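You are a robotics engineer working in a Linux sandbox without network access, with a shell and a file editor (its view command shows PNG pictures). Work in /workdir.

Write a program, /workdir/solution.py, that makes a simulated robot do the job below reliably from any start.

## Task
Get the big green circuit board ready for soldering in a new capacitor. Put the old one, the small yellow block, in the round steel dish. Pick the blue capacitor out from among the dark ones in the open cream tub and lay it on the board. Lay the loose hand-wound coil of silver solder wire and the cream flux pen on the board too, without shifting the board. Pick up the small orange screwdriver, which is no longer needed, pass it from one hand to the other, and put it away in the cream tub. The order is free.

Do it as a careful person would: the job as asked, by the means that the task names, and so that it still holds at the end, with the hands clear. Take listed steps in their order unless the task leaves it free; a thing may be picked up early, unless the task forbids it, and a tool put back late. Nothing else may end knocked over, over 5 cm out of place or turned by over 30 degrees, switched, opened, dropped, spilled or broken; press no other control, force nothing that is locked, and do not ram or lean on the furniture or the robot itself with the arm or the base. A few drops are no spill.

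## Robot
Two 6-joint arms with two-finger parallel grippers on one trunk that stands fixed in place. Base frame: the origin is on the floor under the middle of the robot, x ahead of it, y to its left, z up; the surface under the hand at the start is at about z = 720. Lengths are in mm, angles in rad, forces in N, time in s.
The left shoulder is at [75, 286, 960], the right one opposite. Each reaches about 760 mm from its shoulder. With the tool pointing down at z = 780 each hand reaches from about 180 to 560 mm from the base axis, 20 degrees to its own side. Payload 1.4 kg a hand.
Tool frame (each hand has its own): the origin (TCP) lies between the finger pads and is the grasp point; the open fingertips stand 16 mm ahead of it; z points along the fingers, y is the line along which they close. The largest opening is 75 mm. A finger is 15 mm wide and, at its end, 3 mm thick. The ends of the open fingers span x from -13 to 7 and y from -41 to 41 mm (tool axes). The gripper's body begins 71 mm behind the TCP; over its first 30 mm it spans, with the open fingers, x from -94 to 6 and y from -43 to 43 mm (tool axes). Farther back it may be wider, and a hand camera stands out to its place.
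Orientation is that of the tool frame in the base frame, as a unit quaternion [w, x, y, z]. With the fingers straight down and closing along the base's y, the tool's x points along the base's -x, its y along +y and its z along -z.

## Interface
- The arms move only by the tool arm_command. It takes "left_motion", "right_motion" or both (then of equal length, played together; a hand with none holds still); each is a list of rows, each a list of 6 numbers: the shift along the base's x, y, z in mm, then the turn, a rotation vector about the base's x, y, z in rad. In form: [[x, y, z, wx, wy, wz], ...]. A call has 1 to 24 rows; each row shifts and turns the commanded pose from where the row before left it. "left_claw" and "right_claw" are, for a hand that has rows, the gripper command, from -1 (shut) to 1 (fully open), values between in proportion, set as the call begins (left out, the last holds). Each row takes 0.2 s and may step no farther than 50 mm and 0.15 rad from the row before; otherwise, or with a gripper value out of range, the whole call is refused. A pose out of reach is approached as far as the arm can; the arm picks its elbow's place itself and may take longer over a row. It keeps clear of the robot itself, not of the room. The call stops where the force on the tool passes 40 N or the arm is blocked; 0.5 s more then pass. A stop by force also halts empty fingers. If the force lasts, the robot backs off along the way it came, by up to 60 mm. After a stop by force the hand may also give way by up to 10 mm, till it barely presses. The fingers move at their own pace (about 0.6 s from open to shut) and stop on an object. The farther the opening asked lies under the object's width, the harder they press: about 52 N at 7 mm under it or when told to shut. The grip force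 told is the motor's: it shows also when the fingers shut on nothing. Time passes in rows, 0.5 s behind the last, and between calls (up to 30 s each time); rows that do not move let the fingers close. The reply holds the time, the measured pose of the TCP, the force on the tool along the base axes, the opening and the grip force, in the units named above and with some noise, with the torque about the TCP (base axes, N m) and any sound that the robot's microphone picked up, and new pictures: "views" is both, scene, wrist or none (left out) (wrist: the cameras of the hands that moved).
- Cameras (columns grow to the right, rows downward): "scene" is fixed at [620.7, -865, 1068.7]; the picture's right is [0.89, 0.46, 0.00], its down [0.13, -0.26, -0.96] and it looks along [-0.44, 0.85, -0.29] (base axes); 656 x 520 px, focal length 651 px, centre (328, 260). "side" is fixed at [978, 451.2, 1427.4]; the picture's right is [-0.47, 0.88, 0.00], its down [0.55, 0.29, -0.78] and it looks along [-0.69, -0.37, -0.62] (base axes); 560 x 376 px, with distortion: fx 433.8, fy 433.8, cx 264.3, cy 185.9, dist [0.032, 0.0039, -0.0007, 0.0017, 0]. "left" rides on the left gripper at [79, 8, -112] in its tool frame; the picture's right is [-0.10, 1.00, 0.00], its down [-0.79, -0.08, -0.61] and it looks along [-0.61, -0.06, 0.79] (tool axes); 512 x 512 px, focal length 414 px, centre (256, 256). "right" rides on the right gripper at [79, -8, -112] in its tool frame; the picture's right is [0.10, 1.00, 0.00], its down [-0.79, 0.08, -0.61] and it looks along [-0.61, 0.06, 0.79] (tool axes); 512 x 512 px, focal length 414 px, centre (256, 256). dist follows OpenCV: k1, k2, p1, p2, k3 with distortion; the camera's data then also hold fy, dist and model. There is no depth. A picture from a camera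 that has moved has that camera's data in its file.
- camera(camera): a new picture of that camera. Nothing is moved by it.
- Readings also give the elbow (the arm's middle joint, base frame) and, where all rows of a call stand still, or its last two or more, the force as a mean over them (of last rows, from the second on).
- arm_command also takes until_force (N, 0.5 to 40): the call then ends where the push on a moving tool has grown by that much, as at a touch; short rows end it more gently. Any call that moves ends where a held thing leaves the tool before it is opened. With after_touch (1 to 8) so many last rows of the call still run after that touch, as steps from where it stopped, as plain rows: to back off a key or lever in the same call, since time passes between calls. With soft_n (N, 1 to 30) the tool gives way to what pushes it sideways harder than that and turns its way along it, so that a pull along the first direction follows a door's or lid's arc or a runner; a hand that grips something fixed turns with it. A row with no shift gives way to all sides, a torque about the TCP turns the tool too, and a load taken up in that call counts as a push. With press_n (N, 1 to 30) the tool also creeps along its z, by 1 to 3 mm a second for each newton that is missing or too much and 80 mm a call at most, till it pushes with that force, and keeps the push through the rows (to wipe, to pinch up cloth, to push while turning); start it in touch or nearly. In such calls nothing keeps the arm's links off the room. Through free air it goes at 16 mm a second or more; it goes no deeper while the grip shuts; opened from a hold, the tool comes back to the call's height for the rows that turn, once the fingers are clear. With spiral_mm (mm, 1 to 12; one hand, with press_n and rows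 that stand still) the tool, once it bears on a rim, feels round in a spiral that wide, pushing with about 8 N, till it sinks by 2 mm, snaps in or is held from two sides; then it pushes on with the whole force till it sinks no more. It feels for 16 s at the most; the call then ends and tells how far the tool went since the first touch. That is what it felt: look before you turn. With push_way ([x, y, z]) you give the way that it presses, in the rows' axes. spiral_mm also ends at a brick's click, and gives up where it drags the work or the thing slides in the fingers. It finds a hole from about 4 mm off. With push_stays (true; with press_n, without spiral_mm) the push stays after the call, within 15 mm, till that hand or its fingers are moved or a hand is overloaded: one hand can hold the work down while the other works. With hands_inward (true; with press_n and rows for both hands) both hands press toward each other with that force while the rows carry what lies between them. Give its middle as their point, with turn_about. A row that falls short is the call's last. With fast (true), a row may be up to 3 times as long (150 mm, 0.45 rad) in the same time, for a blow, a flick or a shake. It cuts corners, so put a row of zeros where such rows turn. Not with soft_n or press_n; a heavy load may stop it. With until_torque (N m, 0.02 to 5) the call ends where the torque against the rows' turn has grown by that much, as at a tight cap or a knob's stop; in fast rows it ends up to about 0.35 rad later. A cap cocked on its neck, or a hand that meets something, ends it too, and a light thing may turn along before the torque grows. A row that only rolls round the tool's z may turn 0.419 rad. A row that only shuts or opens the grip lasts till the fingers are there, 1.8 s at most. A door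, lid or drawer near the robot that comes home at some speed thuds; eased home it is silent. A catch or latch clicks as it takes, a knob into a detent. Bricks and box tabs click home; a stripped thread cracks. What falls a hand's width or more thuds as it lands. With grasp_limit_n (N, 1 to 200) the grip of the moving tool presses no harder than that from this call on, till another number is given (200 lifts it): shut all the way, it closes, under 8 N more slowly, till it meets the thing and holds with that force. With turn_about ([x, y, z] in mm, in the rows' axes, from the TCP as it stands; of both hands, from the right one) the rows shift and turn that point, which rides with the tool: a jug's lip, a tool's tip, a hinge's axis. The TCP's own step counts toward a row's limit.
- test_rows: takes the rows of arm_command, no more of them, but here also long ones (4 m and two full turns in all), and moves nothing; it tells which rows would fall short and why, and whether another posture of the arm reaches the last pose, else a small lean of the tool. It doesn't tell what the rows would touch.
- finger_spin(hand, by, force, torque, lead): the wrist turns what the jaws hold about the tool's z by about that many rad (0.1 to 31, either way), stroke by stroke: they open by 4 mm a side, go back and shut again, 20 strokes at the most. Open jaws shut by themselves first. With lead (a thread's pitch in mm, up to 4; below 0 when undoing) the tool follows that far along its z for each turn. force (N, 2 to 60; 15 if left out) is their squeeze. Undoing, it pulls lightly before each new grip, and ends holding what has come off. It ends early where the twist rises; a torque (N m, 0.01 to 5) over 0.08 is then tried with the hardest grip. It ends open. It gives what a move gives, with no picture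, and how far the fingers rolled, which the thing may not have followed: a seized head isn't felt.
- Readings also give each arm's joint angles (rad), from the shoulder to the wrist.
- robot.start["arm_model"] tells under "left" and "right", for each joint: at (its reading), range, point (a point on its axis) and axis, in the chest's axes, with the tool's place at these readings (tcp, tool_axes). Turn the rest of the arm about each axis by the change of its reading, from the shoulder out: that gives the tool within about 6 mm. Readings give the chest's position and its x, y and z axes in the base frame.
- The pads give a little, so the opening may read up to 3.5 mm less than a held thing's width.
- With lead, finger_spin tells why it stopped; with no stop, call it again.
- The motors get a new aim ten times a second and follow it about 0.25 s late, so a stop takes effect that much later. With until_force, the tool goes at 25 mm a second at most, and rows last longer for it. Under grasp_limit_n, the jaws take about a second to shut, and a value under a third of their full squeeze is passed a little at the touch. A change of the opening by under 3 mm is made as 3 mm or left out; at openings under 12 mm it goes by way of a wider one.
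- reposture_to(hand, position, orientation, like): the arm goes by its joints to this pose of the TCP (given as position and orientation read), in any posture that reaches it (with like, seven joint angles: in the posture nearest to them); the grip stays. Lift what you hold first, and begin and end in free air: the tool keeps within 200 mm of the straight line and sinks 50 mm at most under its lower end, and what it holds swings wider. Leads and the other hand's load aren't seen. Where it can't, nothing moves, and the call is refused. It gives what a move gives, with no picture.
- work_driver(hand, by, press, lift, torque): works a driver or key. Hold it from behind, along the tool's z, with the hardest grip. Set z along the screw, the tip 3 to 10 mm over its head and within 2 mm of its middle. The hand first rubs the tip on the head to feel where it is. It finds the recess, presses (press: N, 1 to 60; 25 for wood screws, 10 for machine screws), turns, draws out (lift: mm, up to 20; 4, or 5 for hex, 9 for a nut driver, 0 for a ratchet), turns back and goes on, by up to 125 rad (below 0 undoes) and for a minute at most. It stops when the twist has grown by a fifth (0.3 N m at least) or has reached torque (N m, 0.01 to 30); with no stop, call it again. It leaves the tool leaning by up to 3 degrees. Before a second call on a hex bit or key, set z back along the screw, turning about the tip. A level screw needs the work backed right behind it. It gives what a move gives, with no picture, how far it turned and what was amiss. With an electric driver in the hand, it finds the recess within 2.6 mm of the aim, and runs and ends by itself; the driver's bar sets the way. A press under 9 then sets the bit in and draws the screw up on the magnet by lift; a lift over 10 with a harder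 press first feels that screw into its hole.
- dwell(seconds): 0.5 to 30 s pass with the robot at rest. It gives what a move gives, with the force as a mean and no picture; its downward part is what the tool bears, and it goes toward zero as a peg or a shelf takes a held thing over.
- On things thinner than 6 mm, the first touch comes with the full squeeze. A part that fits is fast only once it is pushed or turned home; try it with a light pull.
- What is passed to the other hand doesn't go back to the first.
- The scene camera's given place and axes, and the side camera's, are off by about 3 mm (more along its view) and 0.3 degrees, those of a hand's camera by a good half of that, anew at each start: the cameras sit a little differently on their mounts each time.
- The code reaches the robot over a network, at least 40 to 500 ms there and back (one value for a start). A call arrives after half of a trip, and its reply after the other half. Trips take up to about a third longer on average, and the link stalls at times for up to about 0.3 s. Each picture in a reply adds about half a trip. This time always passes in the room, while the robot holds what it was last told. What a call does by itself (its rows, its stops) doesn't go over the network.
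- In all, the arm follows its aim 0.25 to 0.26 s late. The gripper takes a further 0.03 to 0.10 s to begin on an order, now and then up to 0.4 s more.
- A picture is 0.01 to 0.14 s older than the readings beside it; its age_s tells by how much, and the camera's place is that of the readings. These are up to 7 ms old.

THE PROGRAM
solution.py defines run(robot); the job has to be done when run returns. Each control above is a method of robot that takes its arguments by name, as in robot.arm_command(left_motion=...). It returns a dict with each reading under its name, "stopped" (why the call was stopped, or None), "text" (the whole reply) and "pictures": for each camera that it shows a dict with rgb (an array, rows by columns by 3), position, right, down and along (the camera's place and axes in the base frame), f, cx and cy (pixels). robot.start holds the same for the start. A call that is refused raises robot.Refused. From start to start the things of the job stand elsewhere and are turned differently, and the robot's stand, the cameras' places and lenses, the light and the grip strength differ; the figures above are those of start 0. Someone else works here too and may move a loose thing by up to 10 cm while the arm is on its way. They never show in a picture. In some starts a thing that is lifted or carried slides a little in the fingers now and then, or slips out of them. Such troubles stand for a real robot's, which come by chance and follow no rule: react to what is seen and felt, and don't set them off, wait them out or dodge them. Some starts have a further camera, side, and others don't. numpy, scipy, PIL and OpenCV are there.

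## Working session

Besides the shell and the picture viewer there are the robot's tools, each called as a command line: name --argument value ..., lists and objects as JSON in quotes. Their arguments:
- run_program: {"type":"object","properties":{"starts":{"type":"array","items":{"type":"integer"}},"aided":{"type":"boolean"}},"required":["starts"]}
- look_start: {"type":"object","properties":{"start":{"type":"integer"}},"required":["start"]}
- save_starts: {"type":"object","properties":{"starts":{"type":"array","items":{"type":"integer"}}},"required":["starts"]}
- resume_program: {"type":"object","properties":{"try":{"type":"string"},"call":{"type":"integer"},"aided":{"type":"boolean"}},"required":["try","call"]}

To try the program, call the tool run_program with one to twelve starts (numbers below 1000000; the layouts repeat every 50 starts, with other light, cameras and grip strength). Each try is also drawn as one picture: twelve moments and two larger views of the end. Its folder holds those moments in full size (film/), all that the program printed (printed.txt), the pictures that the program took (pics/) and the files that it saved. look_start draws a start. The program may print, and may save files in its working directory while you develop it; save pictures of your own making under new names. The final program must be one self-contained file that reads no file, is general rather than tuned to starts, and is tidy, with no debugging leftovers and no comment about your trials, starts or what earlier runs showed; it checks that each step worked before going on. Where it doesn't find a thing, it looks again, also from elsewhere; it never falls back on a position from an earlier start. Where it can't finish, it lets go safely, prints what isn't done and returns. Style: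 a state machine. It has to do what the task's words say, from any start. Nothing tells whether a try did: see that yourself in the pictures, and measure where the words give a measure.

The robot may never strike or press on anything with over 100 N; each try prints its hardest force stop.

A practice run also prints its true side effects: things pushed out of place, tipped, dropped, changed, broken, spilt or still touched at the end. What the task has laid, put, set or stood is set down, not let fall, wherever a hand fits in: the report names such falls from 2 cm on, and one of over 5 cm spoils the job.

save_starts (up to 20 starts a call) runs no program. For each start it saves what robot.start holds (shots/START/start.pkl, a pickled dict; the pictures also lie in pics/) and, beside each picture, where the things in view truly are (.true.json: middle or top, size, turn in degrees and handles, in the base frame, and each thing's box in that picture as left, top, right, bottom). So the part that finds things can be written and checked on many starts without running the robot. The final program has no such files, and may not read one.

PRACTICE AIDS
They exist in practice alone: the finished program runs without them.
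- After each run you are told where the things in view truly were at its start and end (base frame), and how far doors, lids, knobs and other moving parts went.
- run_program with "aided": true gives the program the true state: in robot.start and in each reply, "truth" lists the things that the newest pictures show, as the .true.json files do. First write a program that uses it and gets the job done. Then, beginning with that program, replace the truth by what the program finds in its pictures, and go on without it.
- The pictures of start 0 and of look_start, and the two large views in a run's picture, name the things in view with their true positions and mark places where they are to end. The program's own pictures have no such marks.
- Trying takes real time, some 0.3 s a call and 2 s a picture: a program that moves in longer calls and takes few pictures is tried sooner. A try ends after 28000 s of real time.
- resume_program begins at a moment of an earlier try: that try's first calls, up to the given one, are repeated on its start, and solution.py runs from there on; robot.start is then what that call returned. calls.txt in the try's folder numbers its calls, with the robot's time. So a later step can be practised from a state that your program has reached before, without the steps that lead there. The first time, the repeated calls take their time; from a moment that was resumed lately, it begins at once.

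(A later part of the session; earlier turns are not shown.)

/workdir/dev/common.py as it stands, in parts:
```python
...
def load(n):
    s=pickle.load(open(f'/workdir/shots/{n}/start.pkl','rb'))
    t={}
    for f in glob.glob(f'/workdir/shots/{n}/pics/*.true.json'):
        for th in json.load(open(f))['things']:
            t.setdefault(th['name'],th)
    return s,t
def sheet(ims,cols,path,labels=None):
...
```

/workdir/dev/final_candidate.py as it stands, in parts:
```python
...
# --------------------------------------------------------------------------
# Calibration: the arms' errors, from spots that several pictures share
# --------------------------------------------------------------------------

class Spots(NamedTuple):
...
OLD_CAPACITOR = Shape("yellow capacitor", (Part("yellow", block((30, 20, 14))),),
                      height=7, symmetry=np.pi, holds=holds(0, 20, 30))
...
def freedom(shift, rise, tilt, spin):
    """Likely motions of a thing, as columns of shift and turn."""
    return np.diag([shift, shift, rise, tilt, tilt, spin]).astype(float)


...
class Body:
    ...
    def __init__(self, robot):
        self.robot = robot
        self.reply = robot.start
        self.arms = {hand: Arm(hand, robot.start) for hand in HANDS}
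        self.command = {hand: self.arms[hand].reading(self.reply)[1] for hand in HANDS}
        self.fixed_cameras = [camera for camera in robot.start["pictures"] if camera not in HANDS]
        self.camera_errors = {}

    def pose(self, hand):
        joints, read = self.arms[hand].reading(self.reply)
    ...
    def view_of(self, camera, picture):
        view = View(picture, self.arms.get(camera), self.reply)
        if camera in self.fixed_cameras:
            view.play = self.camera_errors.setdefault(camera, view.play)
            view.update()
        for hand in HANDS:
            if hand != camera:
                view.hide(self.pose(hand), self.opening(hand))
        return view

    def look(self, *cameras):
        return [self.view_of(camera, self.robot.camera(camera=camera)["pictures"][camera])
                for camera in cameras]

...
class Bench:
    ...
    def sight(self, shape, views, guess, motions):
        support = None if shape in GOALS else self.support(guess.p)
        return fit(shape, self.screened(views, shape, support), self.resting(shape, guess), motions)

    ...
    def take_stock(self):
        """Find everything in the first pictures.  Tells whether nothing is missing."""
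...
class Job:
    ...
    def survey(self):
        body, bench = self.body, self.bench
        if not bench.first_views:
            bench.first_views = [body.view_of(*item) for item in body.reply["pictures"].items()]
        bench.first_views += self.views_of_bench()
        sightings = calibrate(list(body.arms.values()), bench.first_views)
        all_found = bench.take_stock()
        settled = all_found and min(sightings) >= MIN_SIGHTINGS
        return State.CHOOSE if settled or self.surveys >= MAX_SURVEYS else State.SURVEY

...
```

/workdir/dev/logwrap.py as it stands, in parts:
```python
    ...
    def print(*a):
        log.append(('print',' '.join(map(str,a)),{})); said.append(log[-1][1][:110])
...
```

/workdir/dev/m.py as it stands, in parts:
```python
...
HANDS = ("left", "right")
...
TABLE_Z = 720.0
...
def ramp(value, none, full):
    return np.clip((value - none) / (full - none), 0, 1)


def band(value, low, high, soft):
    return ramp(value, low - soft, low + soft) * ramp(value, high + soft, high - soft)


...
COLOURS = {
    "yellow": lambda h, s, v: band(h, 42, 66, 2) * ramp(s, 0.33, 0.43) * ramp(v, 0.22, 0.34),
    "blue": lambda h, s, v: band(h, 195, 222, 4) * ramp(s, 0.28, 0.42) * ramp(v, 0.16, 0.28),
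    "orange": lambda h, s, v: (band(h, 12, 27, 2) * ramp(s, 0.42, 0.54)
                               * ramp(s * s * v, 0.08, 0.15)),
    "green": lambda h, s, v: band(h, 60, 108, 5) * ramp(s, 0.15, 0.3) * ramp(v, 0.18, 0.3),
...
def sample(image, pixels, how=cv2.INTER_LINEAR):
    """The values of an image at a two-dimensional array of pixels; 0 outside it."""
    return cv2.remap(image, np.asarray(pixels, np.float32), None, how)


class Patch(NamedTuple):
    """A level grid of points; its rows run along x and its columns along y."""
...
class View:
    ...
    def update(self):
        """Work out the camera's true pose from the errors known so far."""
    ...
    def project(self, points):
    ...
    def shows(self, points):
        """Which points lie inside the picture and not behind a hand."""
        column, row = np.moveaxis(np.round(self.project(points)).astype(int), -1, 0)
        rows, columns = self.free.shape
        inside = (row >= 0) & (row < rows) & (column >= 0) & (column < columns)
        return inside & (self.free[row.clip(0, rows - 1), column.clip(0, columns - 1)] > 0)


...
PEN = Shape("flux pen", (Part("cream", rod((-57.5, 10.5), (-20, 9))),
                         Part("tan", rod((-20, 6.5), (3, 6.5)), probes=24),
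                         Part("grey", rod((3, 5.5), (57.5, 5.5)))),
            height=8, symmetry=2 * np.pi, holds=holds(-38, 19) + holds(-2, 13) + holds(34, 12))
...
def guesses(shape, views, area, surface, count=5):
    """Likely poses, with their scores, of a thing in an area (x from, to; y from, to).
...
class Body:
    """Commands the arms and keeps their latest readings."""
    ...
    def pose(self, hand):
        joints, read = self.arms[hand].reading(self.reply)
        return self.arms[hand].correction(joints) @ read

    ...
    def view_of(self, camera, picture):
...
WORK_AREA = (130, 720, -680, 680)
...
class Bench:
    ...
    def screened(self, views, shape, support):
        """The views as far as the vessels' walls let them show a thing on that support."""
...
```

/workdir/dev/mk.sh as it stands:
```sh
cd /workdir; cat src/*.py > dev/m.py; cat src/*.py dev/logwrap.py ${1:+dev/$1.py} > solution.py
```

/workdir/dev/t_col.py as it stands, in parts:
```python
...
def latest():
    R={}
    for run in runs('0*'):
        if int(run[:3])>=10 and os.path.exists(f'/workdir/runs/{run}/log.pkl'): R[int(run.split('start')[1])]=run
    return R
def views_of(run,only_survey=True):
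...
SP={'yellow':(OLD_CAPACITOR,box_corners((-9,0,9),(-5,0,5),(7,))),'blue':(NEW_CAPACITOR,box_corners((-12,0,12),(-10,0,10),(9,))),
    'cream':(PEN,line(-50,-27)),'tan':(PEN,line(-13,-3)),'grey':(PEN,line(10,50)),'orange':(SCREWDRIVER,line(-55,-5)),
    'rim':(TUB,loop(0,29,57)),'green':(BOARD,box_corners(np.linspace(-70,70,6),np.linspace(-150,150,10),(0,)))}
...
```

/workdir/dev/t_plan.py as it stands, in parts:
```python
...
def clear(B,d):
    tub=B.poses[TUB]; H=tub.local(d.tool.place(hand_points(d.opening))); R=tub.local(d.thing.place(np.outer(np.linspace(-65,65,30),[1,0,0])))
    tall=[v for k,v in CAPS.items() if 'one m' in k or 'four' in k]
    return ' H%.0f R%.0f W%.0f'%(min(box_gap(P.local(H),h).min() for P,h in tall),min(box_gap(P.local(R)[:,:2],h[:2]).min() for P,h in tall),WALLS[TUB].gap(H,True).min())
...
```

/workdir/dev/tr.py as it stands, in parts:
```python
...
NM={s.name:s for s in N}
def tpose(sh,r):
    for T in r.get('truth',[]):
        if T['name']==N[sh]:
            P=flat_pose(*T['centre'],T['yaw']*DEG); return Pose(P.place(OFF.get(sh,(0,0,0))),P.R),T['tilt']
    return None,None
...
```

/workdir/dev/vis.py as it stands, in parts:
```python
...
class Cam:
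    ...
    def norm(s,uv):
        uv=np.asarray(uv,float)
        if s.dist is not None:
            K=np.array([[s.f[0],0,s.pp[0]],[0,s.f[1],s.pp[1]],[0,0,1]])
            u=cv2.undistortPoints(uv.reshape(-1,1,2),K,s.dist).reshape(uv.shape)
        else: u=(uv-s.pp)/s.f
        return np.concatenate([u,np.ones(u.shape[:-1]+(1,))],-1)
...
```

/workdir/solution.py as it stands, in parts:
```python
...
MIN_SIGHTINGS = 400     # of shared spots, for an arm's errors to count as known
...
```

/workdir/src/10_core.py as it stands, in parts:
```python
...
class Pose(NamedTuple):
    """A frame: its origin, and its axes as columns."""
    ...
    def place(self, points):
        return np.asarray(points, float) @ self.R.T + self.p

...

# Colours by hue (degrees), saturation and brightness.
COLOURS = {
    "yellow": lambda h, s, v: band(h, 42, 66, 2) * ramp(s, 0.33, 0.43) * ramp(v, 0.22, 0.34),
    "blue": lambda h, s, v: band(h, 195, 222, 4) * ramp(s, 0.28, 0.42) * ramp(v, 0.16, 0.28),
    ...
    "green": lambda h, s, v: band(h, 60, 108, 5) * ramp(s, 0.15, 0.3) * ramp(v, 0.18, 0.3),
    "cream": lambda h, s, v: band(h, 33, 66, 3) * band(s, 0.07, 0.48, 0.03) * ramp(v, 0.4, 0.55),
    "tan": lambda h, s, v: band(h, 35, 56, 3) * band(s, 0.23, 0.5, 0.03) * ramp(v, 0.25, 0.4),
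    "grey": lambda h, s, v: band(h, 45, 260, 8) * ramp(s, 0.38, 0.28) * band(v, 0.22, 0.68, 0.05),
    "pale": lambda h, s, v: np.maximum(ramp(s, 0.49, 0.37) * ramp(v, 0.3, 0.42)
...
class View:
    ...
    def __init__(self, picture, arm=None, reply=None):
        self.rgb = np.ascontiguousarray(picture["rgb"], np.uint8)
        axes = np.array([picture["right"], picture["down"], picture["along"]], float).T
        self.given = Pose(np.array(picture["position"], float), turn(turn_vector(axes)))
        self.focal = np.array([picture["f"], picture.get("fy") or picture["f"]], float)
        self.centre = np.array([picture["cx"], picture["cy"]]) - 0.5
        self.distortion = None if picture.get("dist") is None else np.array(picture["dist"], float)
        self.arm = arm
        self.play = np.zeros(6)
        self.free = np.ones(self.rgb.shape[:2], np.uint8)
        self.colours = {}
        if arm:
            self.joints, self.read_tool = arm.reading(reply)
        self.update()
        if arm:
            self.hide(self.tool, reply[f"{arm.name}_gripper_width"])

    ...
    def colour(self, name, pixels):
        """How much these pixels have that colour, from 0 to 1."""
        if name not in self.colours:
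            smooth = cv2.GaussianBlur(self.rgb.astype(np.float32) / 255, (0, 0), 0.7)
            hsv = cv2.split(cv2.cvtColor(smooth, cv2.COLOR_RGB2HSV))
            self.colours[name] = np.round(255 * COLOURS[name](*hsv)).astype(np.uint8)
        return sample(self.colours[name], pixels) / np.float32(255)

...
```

```bash
cd /workdir/dev; cat > t_wb.py <<'E'
from t_col import *
np.set_printoptions(precision=2)
PAPER=np.exp([0.25,0,-0.54])
def wb(views):
    points=Patch(480,760,-500,500,TABLE_Z,6).points()
    c=np.vstack([sample(v.rgb,v.project(points))[v.shows(points)] for v in views]).astype(float)
    c=c[(c.min(1)>30)&(c.max(1)<250)]; t=np.log(c/c[:,1:2]); x=np.log(PAPER)
    for reach in (0.35,0.3,0.2,0.1,0.1):
        ok=np.linalg.norm(t-x,axis=1)<reach
        if ok.sum()<50: return np.full(3,np.nan)
        x=np.median(t[ok],axis=0)
    x-=np.log(PAPER); x[1]=np.log(np.median(c[ok,1])/140); return x[[0,2,1]]
R={}
for s,run in latest().items():
    r=views_of(run)
    if r: R[s]={c:wb([v for v in r[1] if v.name==c]) for c in {v.name for v in r[1]}}
for s in map(int,os.listdir('../shots')):
    if s in R: continue
    st,_=load(s); b=m.Body(type('R',(),{'start':st}))
    R[s]={c:wb([b.view_of(c,p)]) for c,p in st['pictures'].items()}
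pickle.dump(R,open('wb.pkl','wb'))
C=('right','left','scene','side'); X=np.array([[R[s].get(c,[np.nan]*3) for c in C] for s in R])
print(len(R),'median',np.nanmedian(X,0).ravel(),'\nsd',np.nanstd(X,0).ravel(), np.isnan(X[...,0]).sum(0))
for s,x in sorted(zip(R,X),key=lambda e:-np.nanmax(np.linalg.norm(e[1][:,:2],axis=1)))[:16]: print(s,*x)
E
python t_wb.py
```

```text
163 median [ 0.01  0.    0.11  0.01 -0.01 -0.04  0.03 -0.02 -0.08  0.02 -0.02 -0.07] 
sd [0.03 0.05 0.14 0.02 0.03 0.08 0.03 0.03 0.08 0.02 0.02 0.08] [0 0 0 0]
161 [ 0.08  0.33 -0.74] [ 0.01 -0.03 -0.01] [ 0.01 -0.02 -0.07] [-0.01 -0.01 -0.09]
174 [ 0.05  0.31 -0.86] [ 0.01 -0.02 -0.04] [ 0.03 -0.03 -0.05] [ 0.03 -0.02 -0.07]
133 [ 0.2  -0.11  0.03] [-0.    0.03 -0.04] [ 0.04 -0.01  0.11] [ 0.03 -0.04 -0.15]
120 [ 0.01 -0.02  0.04] [ 0.04 -0.02 -0.15] [ 0.13 -0.09 -0.19] [ 0.04 -0.03 -0.14]
61 [ 0.01 -0.    0.14] [-0.04  0.04 -0.03] [ 0.12 -0.09  0.  ] [ 0.03 -0.03  0.09]
55 [ 0.01 -0.03 -0.11] [ 0.02 -0.01 -0.04] [ 0.13 -0.07 -0.15] [ 0.06 -0.05 -0.22]
229 [-0.09  0.11  0.39] [ 0.05 -0.06 -0.14] [ 0.03 -0.05 -0.12] [ 0.03 -0.01 -0.07]
100 [ 0.07 -0.09 -0.01] [ 0.03 -0.03 -0.21] [ 0.12 -0.08 -0.03] [ 0.05 -0.   -0.19]
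52 [0.   0.01 0.13] [-0.   -0.02 -0.06] [ 0.02 -0.01 -0.09] [ 0.11 -0.07 -0.03]
158 [0.03 0.02 0.02] [ 0.07 -0.03  0.  ] [ 0.09 -0.1  -0.14] [ 0.04 -0.04 -0.07]
216 [ 0.01 -0.    0.09] [-0.02  0.   -0.06] [ 0.09 -0.09 -0.21] [-0.01 -0.02  0.01]
173 [ 0.02 -0.03 -0.03] [ 0.11 -0.07 -0.11] [ 0.02 -0.02 -0.15] [ 0.03 -0.02 -0.07]
71 [0.   0.01 0.08] [ 0.02 -0.02 -0.15] [ 0.09 -0.08 -0.02] [0.05 0.   0.15]
34 [0.01 0.   0.17] [ 0.02 -0.01 -0.07] [ 0.08 -0.09 -0.24] [ 0.02 -0.05 -0.25]
23 [0.01 0.   0.18] [ 0.04 -0.02 -0.12] [ 0.1  -0.06 -0.08] [ 0.01 -0.01  0.02]
205 [ 0.09 -0.07 -0.07] [ 0.07 -0.09  0.04] [ 0.03 -0.06 -0.05] [ 0.03 -0.06 -0.07]
```

```bash
cd /workdir; cp dev/final_candidate.py dev/m_old.py; python - <<'E'
def sub(f,a,b):
    s=open(f).read(); assert s.count(a)==1,(f,a,s.count(a)); open(f,'w').write(s.replace(a,b))
sub('src/10_core.py','''        self.play = np.zeros(6)
''','''        self.play = np.zeros(6)
        self.gains = np.ones(3, np.float32)     # for red, green and blue
''')
sub('src/10_core.py','''            hsv = cv2.split(cv2.cvtColor(smooth, cv2.COLOR_RGB2HSV))
''','''            balanced, overexposed = smooth * self.gains, smooth > 0.97
            balanced = np.where(overexposed, balanced.max(axis=2, keepdims=True), balanced)
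            hsv = cv2.split(cv2.cvtColor(balanced, cv2.COLOR_RGB2HSV))
''')
sub('src/20_calib.py','''# Calibration: the arms' errors, from spots that several pictures share
# --------------------------------------------------------------------------
''','''# Calibration: the cameras' colour casts, and the arms' errors
# --------------------------------------------------------------------------

PAPER = np.array([184.0, 143.0, 84.0])  # the colour of the brown paper on the bench
PAPER_AREA = Patch(480, 760, -500, 500, TABLE_Z, 6)
UNEVEN_LIGHT = 0.13     # by what share one end of the bench may be brighter than its middle


def white_balance(views):
    """Gains for red, green and blue with which a camera shows the paper in its true colour."""
    points = PAPER_AREA.points()
    colours = np.vstack([sample(view.rgb, view.project(points))[view.shows(points)]
                         for view in views])
    casts = np.log((colours[(colours[:, 1] > 75) & (colours.max(axis=1) < 250)] + 0.5) / PAPER)
    tints, cast = casts - casts[:, 1:2], np.zeros(3)
    for reach in (0.35, 0.3, 0.2, 0.1, 0.1):
        alike = np.linalg.norm(tints - (cast - cast[1]), axis=1) < reach
        if alike.sum() > 200:
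            cast = np.median(casts[alike], axis=0)
    return np.exp(np.clip(cast[1], -UNEVEN_LIGHT, UNEVEN_LIGHT) - cast)

''')
sub('src/30_body.py','''        self.camera_errors = {}
''','''        self.camera_errors = {}
        self.camera_gains = {}
''')
sub('src/30_body.py','''        if camera in self.fixed_cameras:
''','''        view.gains = self.camera_gains.setdefault(camera, view.gains)
        if camera in self.fixed_cameras:
''')
sub('src/30_body.py','''    def look(self, *cameras):''','''    def balance_cameras(self, views):
        for gains in self.camera_gains.values():
            gains[:] = white_balance([view for view in views if view.gains is gains])

    def look(self, *cameras):''')
sub('src/50_job.py','''        all_found = bench.take_stock()
''','''        body.balance_cameras(bench.first_views)
        all_found = bench.take_stock()
''')
E
sh dev/mk.sh; cd dev; cat > t_conf.py <<'E'
# agreement of each thing in survey views and of the aim/check/review views, with and without balance
from t_col import *
import collections
R={}
for s,run in latest().items():
    if int(run[:3])<15: continue
    r=views_of(run,False)
    if not r: continue
    b,V,P=r; S=[v for v in V if v.state is None or v.state['name']=='survey']
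    for mode in (0,1):
        if mode:
            b.balance_cameras(S)
            for v in V: v.colours.clear()
        B=m.Bench(); B.poses=dict(P)
        for sh in N:
            R.setdefault(('survey',sh.name[:6]),{}).setdefault(s,[]).append(B.sight(sh,S,P[sh],freedom(6,2,0,.1)).agreement)
        seen=set()
        for i,v in enumerate(V):
            st=v.state
            if st and st['name'] in('aim','check') and (st['name'],st['thing']) not in seen:
                sh=NM[st['thing']]; B.poses={NM[n]:Pose(*p) for n,p in st['poses'].items()}
                T=tpose(sh,v.reply)[0]
                if T is None or np.linalg.norm((T.p-B.poses[sh].p)[:2])>22: continue
                seen.add((st['name'],st['thing']))
                R.setdefault((st['name'],sh.name[:6]),{}).setdefault(s,[]).append(B.sight(sh,[v],B.poses[sh],freedom(6,1 if st['name']=='aim' else 6,0,.15)).agreement)
                if sh is OLD_CAPACITOR and st['name']=='check':
                    c=np.median(sample(v.rgb,v.project(B.poses[sh].place(SP['yellow'][1]*[.6,.6,.3]))[None])[0],0)/255*v.gains
                    R.setdefault(('hue','dish'),{}).setdefault(s,[]).append(cv2.cvtColor(np.float32([[c]]),cv2.COLOR_RGB2HSV)[0,0,0]/100)
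for k in sorted(R):
    X=np.array(list(R[k].values()))*100; ss=list(R[k])
    print('%-6s %-6s'%k,len(X),'mean %.0f>%.0f'%tuple(X.mean(0)),'p10 %.0f>%.0f'%tuple(np.percentile(X,10,0)),'| old',*['%d:%.0f>%.0f'%(ss[i],*X[i]) for i in X[:,0].argsort()[:3]],'| new',*['%d:%.0f>%.0f'%(ss[i],*X[i]) for i in X[:,1].argsort()[:4]])
E
time python t_conf.py
```

```text
aim    blue c 77 mean 96>96 p10 84>87 | old 53:82>82 100:82>87 110:82>82 | new 53:82>82 110:82>82 109:82>82 108:87>84
aim    coil o 77 mean 96>96 p10 92>92 | old 68:89>87 105:89>94 118:89>89 | new 68:89>87 16:90>88 21:91>89 70:96>89
aim    flux p 76 mean 78>77 p10 62>57 | old 76:49>52 55:56>54 21:56>58 | new 121:65>46 81:57>51 76:49>52 55:56>54
aim    screwd 77 mean 86>86 p10 66>66 | old 11:39>47 80:56>55 73:57>61 | new 11:39>47 80:56>55 123:65>57 59:58>58
aim    yellow 77 mean 99>100 p10 99>99 | old 133:45>99 100:96>99 108:96>95 | new 108:96>95 59:98>98 73:99>99 110:99>99
check  blue c 74 mean 97>97 p10 87>89 | old 21:82>82 34:84>86 121:86>93 | new 21:82>82 32:86>86 34:84>86 119:86>86
check  coil o 77 mean 80>79 p10 65>62 | old 116:34>29 14:56>58 78:58>61 | new 116:34>29 114:68>42 25:66>54 28:62>57
check  flux p 76 mean 75>75 p10 67>66 | old 10:44>41 73:50>66 21:56>60 | new 10:44>41 21:56>60 123:64>60 120:64>61
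check  screwd 74 mean 78>78 p10 44>46 | old 20:24>30 116:33>33 111:35>43 | new 20:24>30 116:33>33 80:39>38 101:37>41
check  yellow 76 mean 75>79 p10 62>75 | old 129:18>81 51:36>78 100:49>78 | new 59:71>71 124:68>74 34:74>74 109:68>74
hue    dish   76 mean 45>46 p10 42>44 | old 129:40>45 51:40>45 128:41>43 | new 78:42>42 68:45>42 57:42>43 128:41>43
survey blue c 77 mean 82>85 p10 78>79 | old 124:69>69 16:73>79 75:75>79 | new 124:69>69 74:76>76 72:79>78 63:75>78
survey circui 77 mean 77>77 p10 72>72 | old 82:70>69 81:70>68 25:70>72 | new 81:70>68 82:70>69 70:70>70 21:70>71
survey coil o 77 mean 84>84 p10 79>79 | old 55:73>76 114:77>75 115:77>79 | new 114:77>75 14:80>76 55:73>76 68:78>77
survey flux p 77 mean 74>74 p10 67>68 | old 133:22>72 81:54>52 74:63>62 | new 81:54>52 74:63>62 10:74>65 55:64>65
survey screwd 77 mean 88>88 p10 81>81 | old 122:65>66 70:69>71 108:75>72 | new 122:65>66 70:69>71 108:75>72 14:81>76
survey steel  77 mean 87>84 p10 80>78 | old 84:73>72 68:74>79 59:75>74 | new 84:73>72 107:76>73 59:75>74 116:75>74
survey tub    77 mean 87>87 p10 83>83 | old 81:78>78 30:78>80 72:79>83 | new 81:78>78 105:80>78 124:81>79 30:78>80
survey yellow 77 mean 89>91 p10 83>86 | old 133:49>96 106:76>76 10:80>80 | new 106:76>76 10:80>80 56:83>81 11:80>82
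real	7m12.338s
user	7m15.319s
sys	0m5.063s
```

```bash
cd /workdir/dev; cat > t_cls.py <<'E'
from t_col import *
import collections
H=collections.defaultdict(list); ims=[]
for s,run in latest().items():
    if int(run[:3])<15: continue
    r=views_of(run,False)
    if not r: continue
    b,V,P=r; S=[v for v in V if v.state is None or v.state['name']=='survey']; b.balance_cameras(S)
    for v in V:
        st=v.state
        if not v.arm: continue
        for n,(sh,pts) in SP.items():
            if any(v is x for x in S): Q,k=P[sh],'survey'
            elif st['name'] in('aim',) and st['thing']==sh.name:
                Q,k=Pose(*st['poses'][sh.name]),'aim'
                T=tpose(sh,v.reply)[0]
                if T is None or np.linalg.norm((T.p-Q.p)[:2])>18: continue
                if n=='cream' and s in(121,81,76,55):
                    g=np.indices((512,512))[::-1].transpose(1,2,0)
                    ims+= [np.clip(v.rgb*v.gains,0,255)[:330],255*np.dstack([v.colour(c,g) for c in('cream','tan','grey')])[:330]]
            else: continue
            p=Q.place(pts); ok=v.shows(p)
            if ok.sum()>=8 and np.linalg.norm(p[0]-v.pose.p)<450:
                c=np.median(sample(v.rgb,v.project(p[ok])[None])[0],axis=0)/255*v.gains
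                H[n,k].append(cv2.cvtColor(np.float32([[c]]),cv2.COLOR_RGB2HSV)[0,0])
np.set_printoptions(precision=2)
for k in sorted(H):
    q=np.percentile(H[k],(2,10,50,90,98),axis=0); print('%-7s %-7s'%k,len(H[k]),q[:,0].round(),q[:,1],q[:,2])
sheet(ims[:8],4,'a.png'); cv2.imwrite('a.png',cv2.resize(cv2.imread('a.png'),None,fx=.7,fy=.7,interpolation=cv2.INTER_AREA))
E
time python t_cls.py
```

```text
blue    aim     100 [207. 210. 213. 215. 252.] [0.08 0.46 0.55 0.59 0.61] [0.07 0.47 0.58 0.72 0.83]
blue    survey  279 [209. 210. 211. 213. 213.] [0.48 0.5  0.54 0.56 0.57] [0.65 0.68 0.76 0.88 0.97]
cream   aim     85 [37. 41. 46. 53. 66.] [0.12 0.16 0.23 0.29 0.37] [0.53 0.7  0.87 0.95 0.99]
cream   survey  260 [42. 44. 47. 63. 78.] [0.08 0.14 0.22 0.28 0.3 ] [0.65 0.76 0.89 0.97 1.  ]
green   survey  370 [75. 78. 81. 86. 91.] [0.33 0.42 0.49 0.54 0.57] [0.48 0.53 0.58 0.67 0.74]
grey    aim     80 [ 62.  77.  93. 138. 200.] [0.1  0.1  0.13 0.17 0.2 ] [0.35 0.4  0.49 0.59 0.68]
grey    survey  243 [ 73.  78.  91. 130. 159.] [0.09 0.1  0.12 0.15 0.16] [0.37 0.41 0.5  0.59 0.67]
orange  aim     85 [ 9. 13. 19. 20. 22.] [0.43 0.47 0.61 0.69 0.71] [0.48 0.65 0.79 0.9  0.95]
orange  survey  247 [16. 18. 19. 19. 20.] [0.55 0.57 0.62 0.65 0.67] [0.58 0.64 0.76 0.87 0.94]
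rim     survey  347 [28. 30. 35. 43. 68.] [0.06 0.09 0.14 0.16 0.17] [0.66 0.71 0.82 0.94 0.99]
tan     aim     88 [40. 41. 43. 47. 58.] [0.23 0.27 0.35 0.4  0.42] [0.51 0.65 0.8  0.91 0.95]
tan     survey  251 [41. 42. 44. 46. 50.] [0.25 0.3  0.35 0.38 0.4 ] [0.58 0.67 0.8  0.92 0.98]
yellow  aim     85 [47. 49. 50. 57. 61.] [0.49 0.56 0.68 0.81 0.83] [0.76 0.82 0.93 0.98 1.  ]
yellow  survey  264 [47. 49. 52. 60. 63.] [0.45 0.53 0.65 0.76 0.78] [0.76 0.83 0.93 0.98 1.  ]
real	0m58.061s
user	0m56.017s
sys	0m1.417s
```

View /workdir/dev/a.png

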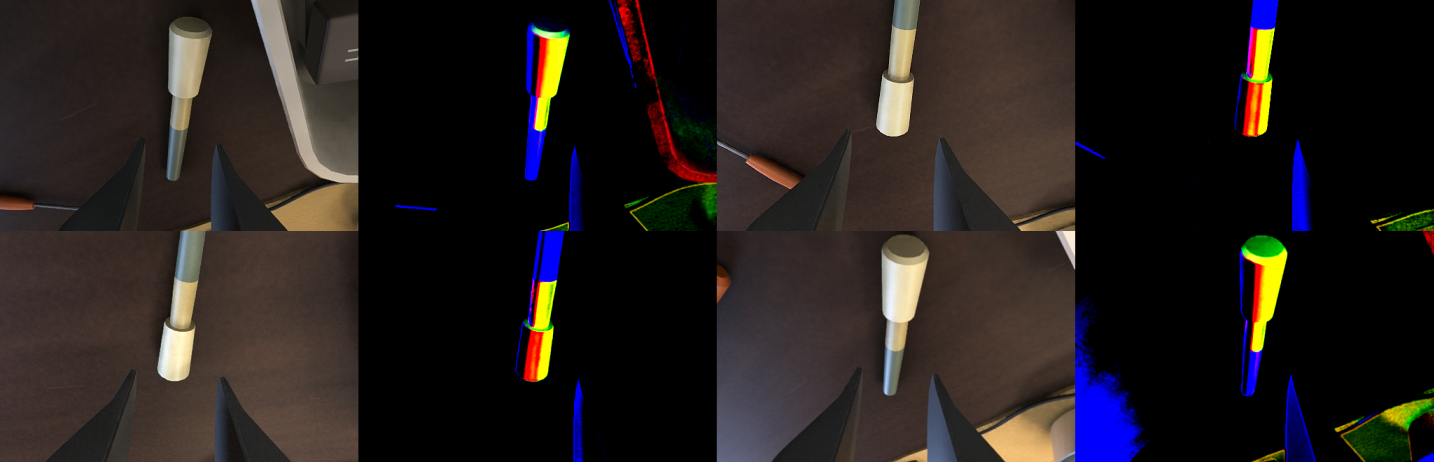

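```bash
cd /workdir/dev; cat > t_var.py <<'E'
from t_col import *
base=dict(m.COLOURS)
A=dict(cream=lambda h,s,v: band(h,31,66+900*np.maximum(0.21-s,0),3)*ramp(s,.51,.45)*ramp(v,.4,.55),
       tan=lambda h,s,v: band(h,35,56+300*np.maximum(0.3-s,0),3)*band(s,.15,.5,.03)*ramp(v,.25,.4),
       grey=lambda h,s,v: band(h,45,260,8)*ramp(s,.38,.28)*band(v,.22,.76,.05),
       yellow=lambda h,s,v: band(h,40.5,68,2)*ramp(s,.33,.43)*ramp(v,.22,.34))
Bv=dict(A,cream=lambda h,s,v: np.maximum(band(h,31,66,3),ramp(s,.2,.14))*ramp(s,.51,.45)*ramp(v,.4,.55),
       tan=lambda h,s,v: band(h,35,66,3)*band(s,.17,.5,.03)*ramp(v,.25,.4),
       yellow=lambda h,s,v: band(h,40,68,2)*ramp(s,.3,.4)*ramp(v,.22,.34))
VAR=[base,A,Bv]; R={}
def put(k,s,x): R.setdefault(k,{}).setdefault(s,[]).append(x)
for s,run in list(latest().items())[::-1]:
    if int(run[:3])<19: continue
    r=views_of(run,False)
    if not r: continue
    b,V,P=r; S=[v for v in V if v.state is None or v.state['name']=='survey'][:18]; b.balance_cameras(S)
    for var in VAR:
        m.COLOURS.update(var)
        for v in V: v.colours.clear()
        for sh in (PEN,OLD_CAPACITOR):
            B=m.Bench(); B.poses=dict(P); B.level=P[PEN].p[2]-8; best=[0,0]; ag=0
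            for g,score in m.guesses(sh,B.screened(S,sh,None),WORK_AREA,B.ground,count=3):
                x=B.sight(sh,S,g,freedom(20,4,0,.5)); wrong=int(np.linalg.norm(x.pose.p-P[sh].p)>15); merit=score*x.agreement*min(x.amount,1.5)/1.5
                if (not wrong or x.agreement>.4 and x.amount>.6) and merit>best[wrong]:
                    best[wrong]=merit
                    if not wrong: ag=x.agreement
            put(('survey',sh.name[:4]),s,ag); put(('merit',sh.name[:4]),s,best[0]); put(('margin',sh.name[:4]),s,best[0]-best[1]); put(('false',sh.name[:4]),s,-best[1])
            seen=set()
            for v in V:
                st=v.state
                if st and st['name'] in('aim','check') and st['thing']==sh.name and st['name'] not in seen:
                    B.poses={NM[n]:Pose(*p) for n,p in st['poses'].items()}; T=tpose(sh,v.reply)[0]
                    if T is None or np.linalg.norm((T.p-B.poses[sh].p)[:2])>22: continue
                    seen.add(st['name']); put((st['name'],sh.name[:4]),s,B.sight(sh,[v],B.poses[sh],freedom(6,1 if st['name']=='aim' else 6,0,.15)).agreement)
for k in sorted(R,key=lambda k:k[::-1]):
    X=np.array(list(R[k].values()))*100; print('%-6s %s'%k,len(X),'mean',X.mean(0).round(),'p10',np.percentile(X,10,0).round(),'min',X.min(0).round())
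E
time python t_var.py
```

```text
Still running in the background as job /tmp/bash_jobs.1000/da867e10cd31 (pid 17470).
```

```bash
cat /tmp/bash_jobs.1000/da867e10cd31/stdout
```

```text
aim    flux 54 mean [76. 83. 83.] p10 [56. 74. 73.] min [46. 60. 61.]
check  flux 54 mean [77. 73. 74.] p10 [68. 66. 66.] min [60. 57. 57.]
false  flux 55 mean [-0. -2. -2.] p10 [  0. -14. -15.] min [-12. -23. -21.]
margin flux 55 mean [53. 58. 58.] p10 [42. 43. 44.] min [33. 26. 27.]
merit  flux 55 mean [54. 60. 60.] p10 [44. 52. 52.] min [33. 48. 45.]
survey flux 55 mean [74. 77. 77.] p10 [66. 71. 71.] min [51. 66. 63.]
aim    yell 55 mean [100. 100. 100.] p10 [99. 99. 99.] min [95. 97. 97.]
check  yell 55 mean [80. 81. 82.] p10 [74. 77. 77.] min [71. 74. 74.]
false  yell 55 mean [ 0.  0. -0.] p10 [0. 0. 0.] min [  0.   0. -10.]
margin yell 55 mean [78. 79. 80.] p10 [71. 72. 72.] min [64. 66. 65.]
merit  yell 55 mean [78. 79. 80.] p10 [71. 72. 72.] min [64. 66. 65.]
survey yell 55 mean [91. 93. 93.] p10 [86. 87. 87.] min [78. 80. 79.]
```

```bash
cd /workdir; python - <<'E'
def sub(f,a,b):
    s=open(f).read(); assert s.count(a)==1,(f,a,s.count(a)); open(f,'w').write(s.replace(a,b))
f='src/10_core.py'
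sub(f,'band(h, 42, 66, 2)','band(h, 40.5, 68, 2)')
sub(f,'''    "cream": lambda h, s, v: band(h, 33, 66, 3) * band(s, 0.07, 0.48, 0.03) * ramp(v, 0.4, 0.55),
    "tan": lambda h, s, v: band(h, 35, 56, 3) * band(s, 0.23, 0.5, 0.03) * ramp(v, 0.25, 0.4),
''','''    "cream": lambda h, s, v: (band(h, 31, 66 + 190 * ramp(s, 0.21, 0), 3) * ramp(s, 0.51, 0.45)
                              * ramp(v, 0.4, 0.55)),
    "tan": lambda h, s, v: (band(h, 35, 56 + 90 * ramp(s, 0.3, 0), 3) * band(s, 0.15, 0.5, 0.03)
                            * ramp(v, 0.25, 0.4)),
''')
sub(f,'band(v, 0.22, 0.68, 0.05)','band(v, 0.22, 0.76, 0.05)')
sub(f,'# Colours by hue (degrees), saturation and brightness.','# Colours by hue (degrees), saturation and brightness.  The paler one is, the less its hue tells.')
E
sh dev/mk.sh; awk 'length>100' src/*.py
```

```text
(no output)
```

save_starts --starts '[250,251,252,253,254,255,256,257,258,259,260,261,262,263,264,265,266,267,268,269]'

```text
shots/250: start.pkl, pics/000_scene.true.json, pics/000_right.true.json, pics/000_left.true.json, pics/000_side.true.json
shots/251: start.pkl, pics/000_scene.true.json, pics/000_right.true.json, pics/000_left.true.json, pics/000_side.true.json
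shots/252: start.pkl, pics/000_scene.true.json, pics/000_right.true.json, pics/000_left.true.json, pics/000_side.true.json
shots/253: start.pkl, pics/000_scene.true.json, pics/000_right.true.json, pics/000_left.true.json, pics/000_side.true.json
shots/254: start.pkl, pics/000_scene.true.json, pics/000_right.true.json, pics/000_left.true.json, pics/000_side.true.json
shots/255: start.pkl, pics/000_scene.true.json, pics/000_right.true.json, pics/000_left.true.json, pics/000_side.true.json
shots/256: start.pkl, pics/000_scene.true.json, pics/000_right.true.json, pics/000_left.true.json, pics/000_side.true.json
shots/257: start.pkl, pics/000_scene.true.json, pics/000_right.true.json, pics/000_left.true.json, pics/000_side.true.json
shots/258: start.pkl, pics/000_scene.true.json, pics/000_right.true.json, pics/000_left.true.json, pics/000_side.true.json
shots/259: start.pkl, pics/000_scene.true.json, pics/000_right.true.json, pics/000_left.true.json, pics/000_side.true.json
shots/260: start.pkl, pics/000_scene.true.json, pics/000_right.true.json, pics/000_left.true.json, pics/000_side.true.json
shots/261: start.pkl, pics/000_scene.true.json, pics/000_right.true.json, pics/000_left.true.json, pics/000_side.true.json
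shots/262: start.pkl, pics/000_scene.true.json, pics/000_right.true.json, pics/000_left.true.json, pics/000_side.true.json
shots/263: start.pkl, pics/000_scene.true.json, pics/000_right.true.json, pics/000_left.true.json, pics/000_side.true.json
shots/264: start.pkl, pics/000_scene.true.json, pics/000_right.true.json, pics/000_left.true.json, pics/000_side.true.json
shots/265: start.pkl, pics/000_scene.true.json, pics/000_right.true.json, pics/000_left.true.json, pics/000_side.true.json
shots/266: start.pkl, pics/000_scene.true.json, pics/000_right.true.json, pics/000_left.true.json, pics/000_side.true.json
shots/267: start.pkl, pics/000_scene.true.json, pics/000_right.true.json, pics/000_left.true.json, pics/000_side.true.json
shots/268: start.pkl, pics/000_scene.true.json, pics/000_right.true.json, pics/000_left.true.json, pics/000_side.true.json
shots/269: start.pkl, pics/000_scene.true.json, pics/000_right.true.json, pics/000_left.true.json, pics/000_side.true.json
```

save_starts --starts '[220,221,222,223,224,225,226,227,228,230,231,232,234,235,270,271,272,273,274,275]'

```text
shots/220: start.pkl, pics/000_scene.true.json, pics/000_right.true.json, pics/000_left.true.json, pics/000_side.true.json
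shots/221: start.pkl, pics/000_scene.true.json, pics/000_right.true.json, pics/000_left.true.json, pics/000_side.true.json
shots/222: start.pkl, pics/000_scene.true.json, pics/000_right.true.json, pics/000_left.true.json, pics/000_side.true.json
shots/223: start.pkl, pics/000_scene.true.json, pics/000_right.true.json, pics/000_left.true.json, pics/000_side.true.json
shots/224: start.pkl, pics/000_scene.true.json, pics/000_right.true.json, pics/000_left.true.json, pics/000_side.true.json
shots/225: start.pkl, pics/000_scene.true.json, pics/000_right.true.json, pics/000_left.true.json, pics/000_side.true.json
shots/226: start.pkl, pics/000_scene.true.json, pics/000_right.true.json, pics/000_left.true.json, pics/000_side.true.json
shots/227: start.pkl, pics/000_scene.true.json, pics/000_right.true.json, pics/000_left.true.json, pics/000_side.true.json
shots/228: start.pkl, pics/000_scene.true.json, pics/000_right.true.json, pics/000_left.true.json, pics/000_side.true.json
shots/230: start.pkl, pics/000_scene.true.json, pics/000_right.true.json, pics/000_left.true.json, pics/000_side.true.json
shots/231: start.pkl, pics/000_scene.true.json, pics/000_right.true.json, pics/000_left.true.json, pics/000_side.true.json
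shots/232: start.pkl, pics/000_scene.true.json, pics/000_right.true.json, pics/000_left.true.json, pics/000_side.true.json
shots/234: start.pkl, pics/000_scene.true.json, pics/000_right.true.json, pics/000_left.true.json, pics/000_side.true.json
shots/235: start.pkl, pics/000_scene.true.json, pics/000_right.true.json, pics/000_left.true.json, pics/000_side.true.json
shots/270: start.pkl, pics/000_scene.true.json, pics/000_right.true.json, pics/000_left.true.json, pics/000_side.true.json
shots/271: start.pkl, pics/000_scene.true.json, pics/000_right.true.json, pics/000_left.true.json, pics/000_side.true.json
shots/272: start.pkl, pics/000_scene.true.json, pics/000_right.true.json, pics/000_left.true.json, pics/000_side.true.json
shots/273: start.pkl, pics/000_scene.true.json, pics/000_right.true.json, pics/000_left.true.json, pics/000_side.true.json
shots/274: start.pkl, pics/000_scene.true.json, pics/000_right.true.json, pics/000_left.true.json, pics/000_side.true.json
shots/275: start.pkl, pics/000_scene.true.json, pics/000_right.true.json, pics/000_left.true.json, pics/000_side.true.json
```

save_starts --starts '[300,301,302,303,304,305,306,307,308,309,310,311,312,313,314,315,316,317,318,319]'

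```text
shots/300: start.pkl, pics/000_scene.true.json, pics/000_right.true.json, pics/000_left.true.json, pics/000_side.true.json
shots/301: start.pkl, pics/000_scene.true.json, pics/000_right.true.json, pics/000_left.true.json, pics/000_side.true.json
shots/302: start.pkl, pics/000_scene.true.json, pics/000_right.true.json, pics/000_left.true.json, pics/000_side.true.json
shots/303: start.pkl, pics/000_scene.true.json, pics/000_right.true.json, pics/000_left.true.json, pics/000_side.true.json
shots/304: start.pkl, pics/000_scene.true.json, pics/000_right.true.json, pics/000_left.true.json, pics/000_side.true.json
shots/305: start.pkl, pics/000_scene.true.json, pics/000_right.true.json, pics/000_left.true.json, pics/000_side.true.json
shots/306: start.pkl, pics/000_scene.true.json, pics/000_right.true.json, pics/000_left.true.json, pics/000_side.true.json
shots/307: start.pkl, pics/000_scene.true.json, pics/000_right.true.json, pics/000_left.true.json, pics/000_side.true.json
shots/308: start.pkl, pics/000_scene.true.json, pics/000_right.true.json, pics/000_left.true.json, pics/000_side.true.json
shots/309: start.pkl, pics/000_scene.true.json, pics/000_right.true.json, pics/000_left.true.json, pics/000_side.true.json
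shots/310: start.pkl, pics/000_scene.true.json, pics/000_right.true.json, pics/000_left.true.json, pics/000_side.true.json
shots/311: start.pkl, pics/000_scene.true.json, pics/000_right.true.json, pics/000_left.true.json, pics/000_side.true.json
shots/312: start.pkl, pics/000_scene.true.json, pics/000_right.true.json, pics/000_left.true.json, pics/000_side.true.json
shots/313: start.pkl, pics/000_scene.true.json, pics/000_right.true.json, pics/000_left.true.json, pics/000_side.true.json
shots/314: start.pkl, pics/000_scene.true.json, pics/000_right.true.json, pics/000_left.true.json, pics/000_side.true.json
shots/315: start.pkl, pics/000_scene.true.json, pics/000_right.true.json, pics/000_left.true.json, pics/000_side.true.json
shots/316: start.pkl, pics/000_scene.true.json, pics/000_right.true.json, pics/000_left.true.json, pics/000_side.true.json
shots/317: start.pkl, pics/000_scene.true.json, pics/000_right.true.json, pics/000_left.true.json, pics/000_side.true.json
shots/318: start.pkl, pics/000_scene.true.json, pics/000_right.true.json, pics/000_left.true.json, pics/000_side.true.json
shots/319: start.pkl, pics/000_scene.true.json, pics/000_right.true.json, pics/000_left.true.json, pics/000_side.true.json
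```

save_starts --starts '[320,321,322,323,324,325,326,327,328,329,330,331,332,333,334,335,276,277,278,280]'

```text
shots/320: start.pkl, pics/000_scene.true.json, pics/000_right.true.json, pics/000_left.true.json, pics/000_side.true.json
shots/321: start.pkl, pics/000_scene.true.json, pics/000_right.true.json, pics/000_left.true.json, pics/000_side.true.json
shots/322: start.pkl, pics/000_scene.true.json, pics/000_right.true.json, pics/000_left.true.json, pics/000_side.true.json
shots/323: start.pkl, pics/000_scene.true.json, pics/000_right.true.json, pics/000_left.true.json, pics/000_side.true.json
shots/324: start.pkl, pics/000_scene.true.json, pics/000_right.true.json, pics/000_left.true.json, pics/000_side.true.json
shots/325: start.pkl, pics/000_scene.true.json, pics/000_right.true.json, pics/000_left.true.json, pics/000_side.true.json
shots/326: start.pkl, pics/000_scene.true.json, pics/000_right.true.json, pics/000_left.true.json, pics/000_side.true.json
shots/327: start.pkl, pics/000_scene.true.json, pics/000_right.true.json, pics/000_left.true.json, pics/000_side.true.json
shots/328: start.pkl, pics/000_scene.true.json, pics/000_right.true.json, pics/000_left.true.json, pics/000_side.true.json
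shots/329: start.pkl, pics/000_scene.true.json, pics/000_right.true.json, pics/000_left.true.json, pics/000_side.true.json
shots/330: start.pkl, pics/000_scene.true.json, pics/000_right.true.json, pics/000_left.true.json, pics/000_side.true.json
shots/331: start.pkl, pics/000_scene.true.json, pics/000_right.true.json, pics/000_left.true.json, pics/000_side.true.json
shots/332: start.pkl, pics/000_scene.true.json, pics/000_right.true.json, pics/000_left.true.json, pics/000_side.true.json
shots/333: start.pkl, pics/000_scene.true.json, pics/000_right.true.json, pics/000_left.true.json, pics/000_side.true.json
shots/334: start.pkl, pics/000_scene.true.json, pics/000_right.true.json, pics/000_left.true.json, pics/000_side.true.json
shots/335: start.pkl, pics/000_scene.true.json, pics/000_right.true.json, pics/000_left.true.json, pics/000_side.true.json
shots/276: start.pkl, pics/000_scene.true.json, pics/000_right.true.json, pics/000_left.true.json, pics/000_side.true.json
shots/277: start.pkl, pics/000_scene.true.json, pics/000_right.true.json, pics/000_left.true.json, pics/000_side.true.json
shots/278: start.pkl, pics/000_scene.true.json, pics/000_right.true.json, pics/000_left.true.json, pics/000_side.true.json
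shots/280: start.pkl, pics/000_scene.true.json, pics/000_right.true.json, pics/000_left.true.json, pics/000_side.true.json
```

```bash
cd /workdir/dev; cat > t_ext.py <<'E'
# starts with the most extreme hand cameras
from t_col import *
np.set_printoptions(precision=2); X=[]; K=[]; done=latest()
for s in map(int,os.listdir('../shots')):
    st,_=load(s); b=m.Body(type('R',(),{'start':st}))
    for c in HANDS:
        v=b.view_of(c,st['pictures'][c]); m.UNEVEN_LIGHT=0; g=-np.log(m.white_balance([v]))
        y=cv2.cvtColor(v.rgb,cv2.COLOR_RGB2GRAY).astype(np.float32); e=lambda s:np.percentile(np.hypot(*np.gradient(cv2.GaussianBlur(y,(0,0),s))),99.5)
        hand=np.median(v.rgb[430:500,60:400].reshape(-1,3),0)+.5
        X.append([g[0]-g[2],(g[0]+g[2])/2-g[1],g[1],e(.3)/e(1.5),np.mean(np.abs(y-cv2.medianBlur(y,3))[430:500,60:400]),np.log(hand[0]/hand[2])]); K.append('%d%s'%(s,c[0]))
X=np.array(X)
for j,n in enumerate(('warm','magenta','bright','sharp','grain','handwarm')):
    o=X[:,j].argsort(); print(n,'med %.2f'%np.median(X[:,j]),*['%s:%.2f'%(K[i],X[i,j]) for i in np.r_[o[:5],o[-5:]]])
print('no side',[s for s in map(int,os.listdir('../shots')) if not os.path.exists(f'../shots/{s}/pics/000_side.png')])
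E
python t_ext.py
```

```text
warm med 0.02 13l:-0.31 2r:-0.28 257r:-0.25 229r:-0.20 11r:-0.15 205l:0.14 267l:0.14 255l:0.15 268r:0.16 173l:0.20
magenta med -0.00 223l:-0.04 203r:-0.04 182l:-0.03 151l:-0.03 27l:-0.03 306r:0.03 310r:0.03 257r:0.06 2r:0.08 13l:0.15
bright med 0.00 25l:-0.45 227l:-0.29 273l:-0.26 314l:-0.24 267l:-0.24 34r:0.29 178r:0.30 206r:0.31 18r:0.31 229r:0.37
sharp med 2.07 213r:1.47 170r:1.50 166r:1.51 33r:1.52 15r:1.52 326l:2.88 269l:2.92 333l:2.97 222l:3.17 264l:3.22
grain med 1.09 2l:0.37 304r:0.42 254r:0.42 226l:0.43 170l:0.43 160l:2.06 18r:2.07 210r:2.07 24r:2.25 272r:2.34
handwarm med -0.07 11r:-0.30 229r:-0.25 224r:-0.25 314r:-0.23 168r:-0.22 218l:0.07 279l:0.07 255l:0.08 268r:0.10 173l:0.10
no side []
```

```bash
cd /workdir; cat > dev/noside.py <<'E'


_run2 = run
def run(robot):
    robot.start['pictures'].pop('side', None)
    _run2(robot)
E
sh dev/mk.sh noside; tail -5 solution.py
```

```text
_run2 = run
def run(robot):
    robot.start['pictures'].pop('side', None)
    _run2(robot)
```

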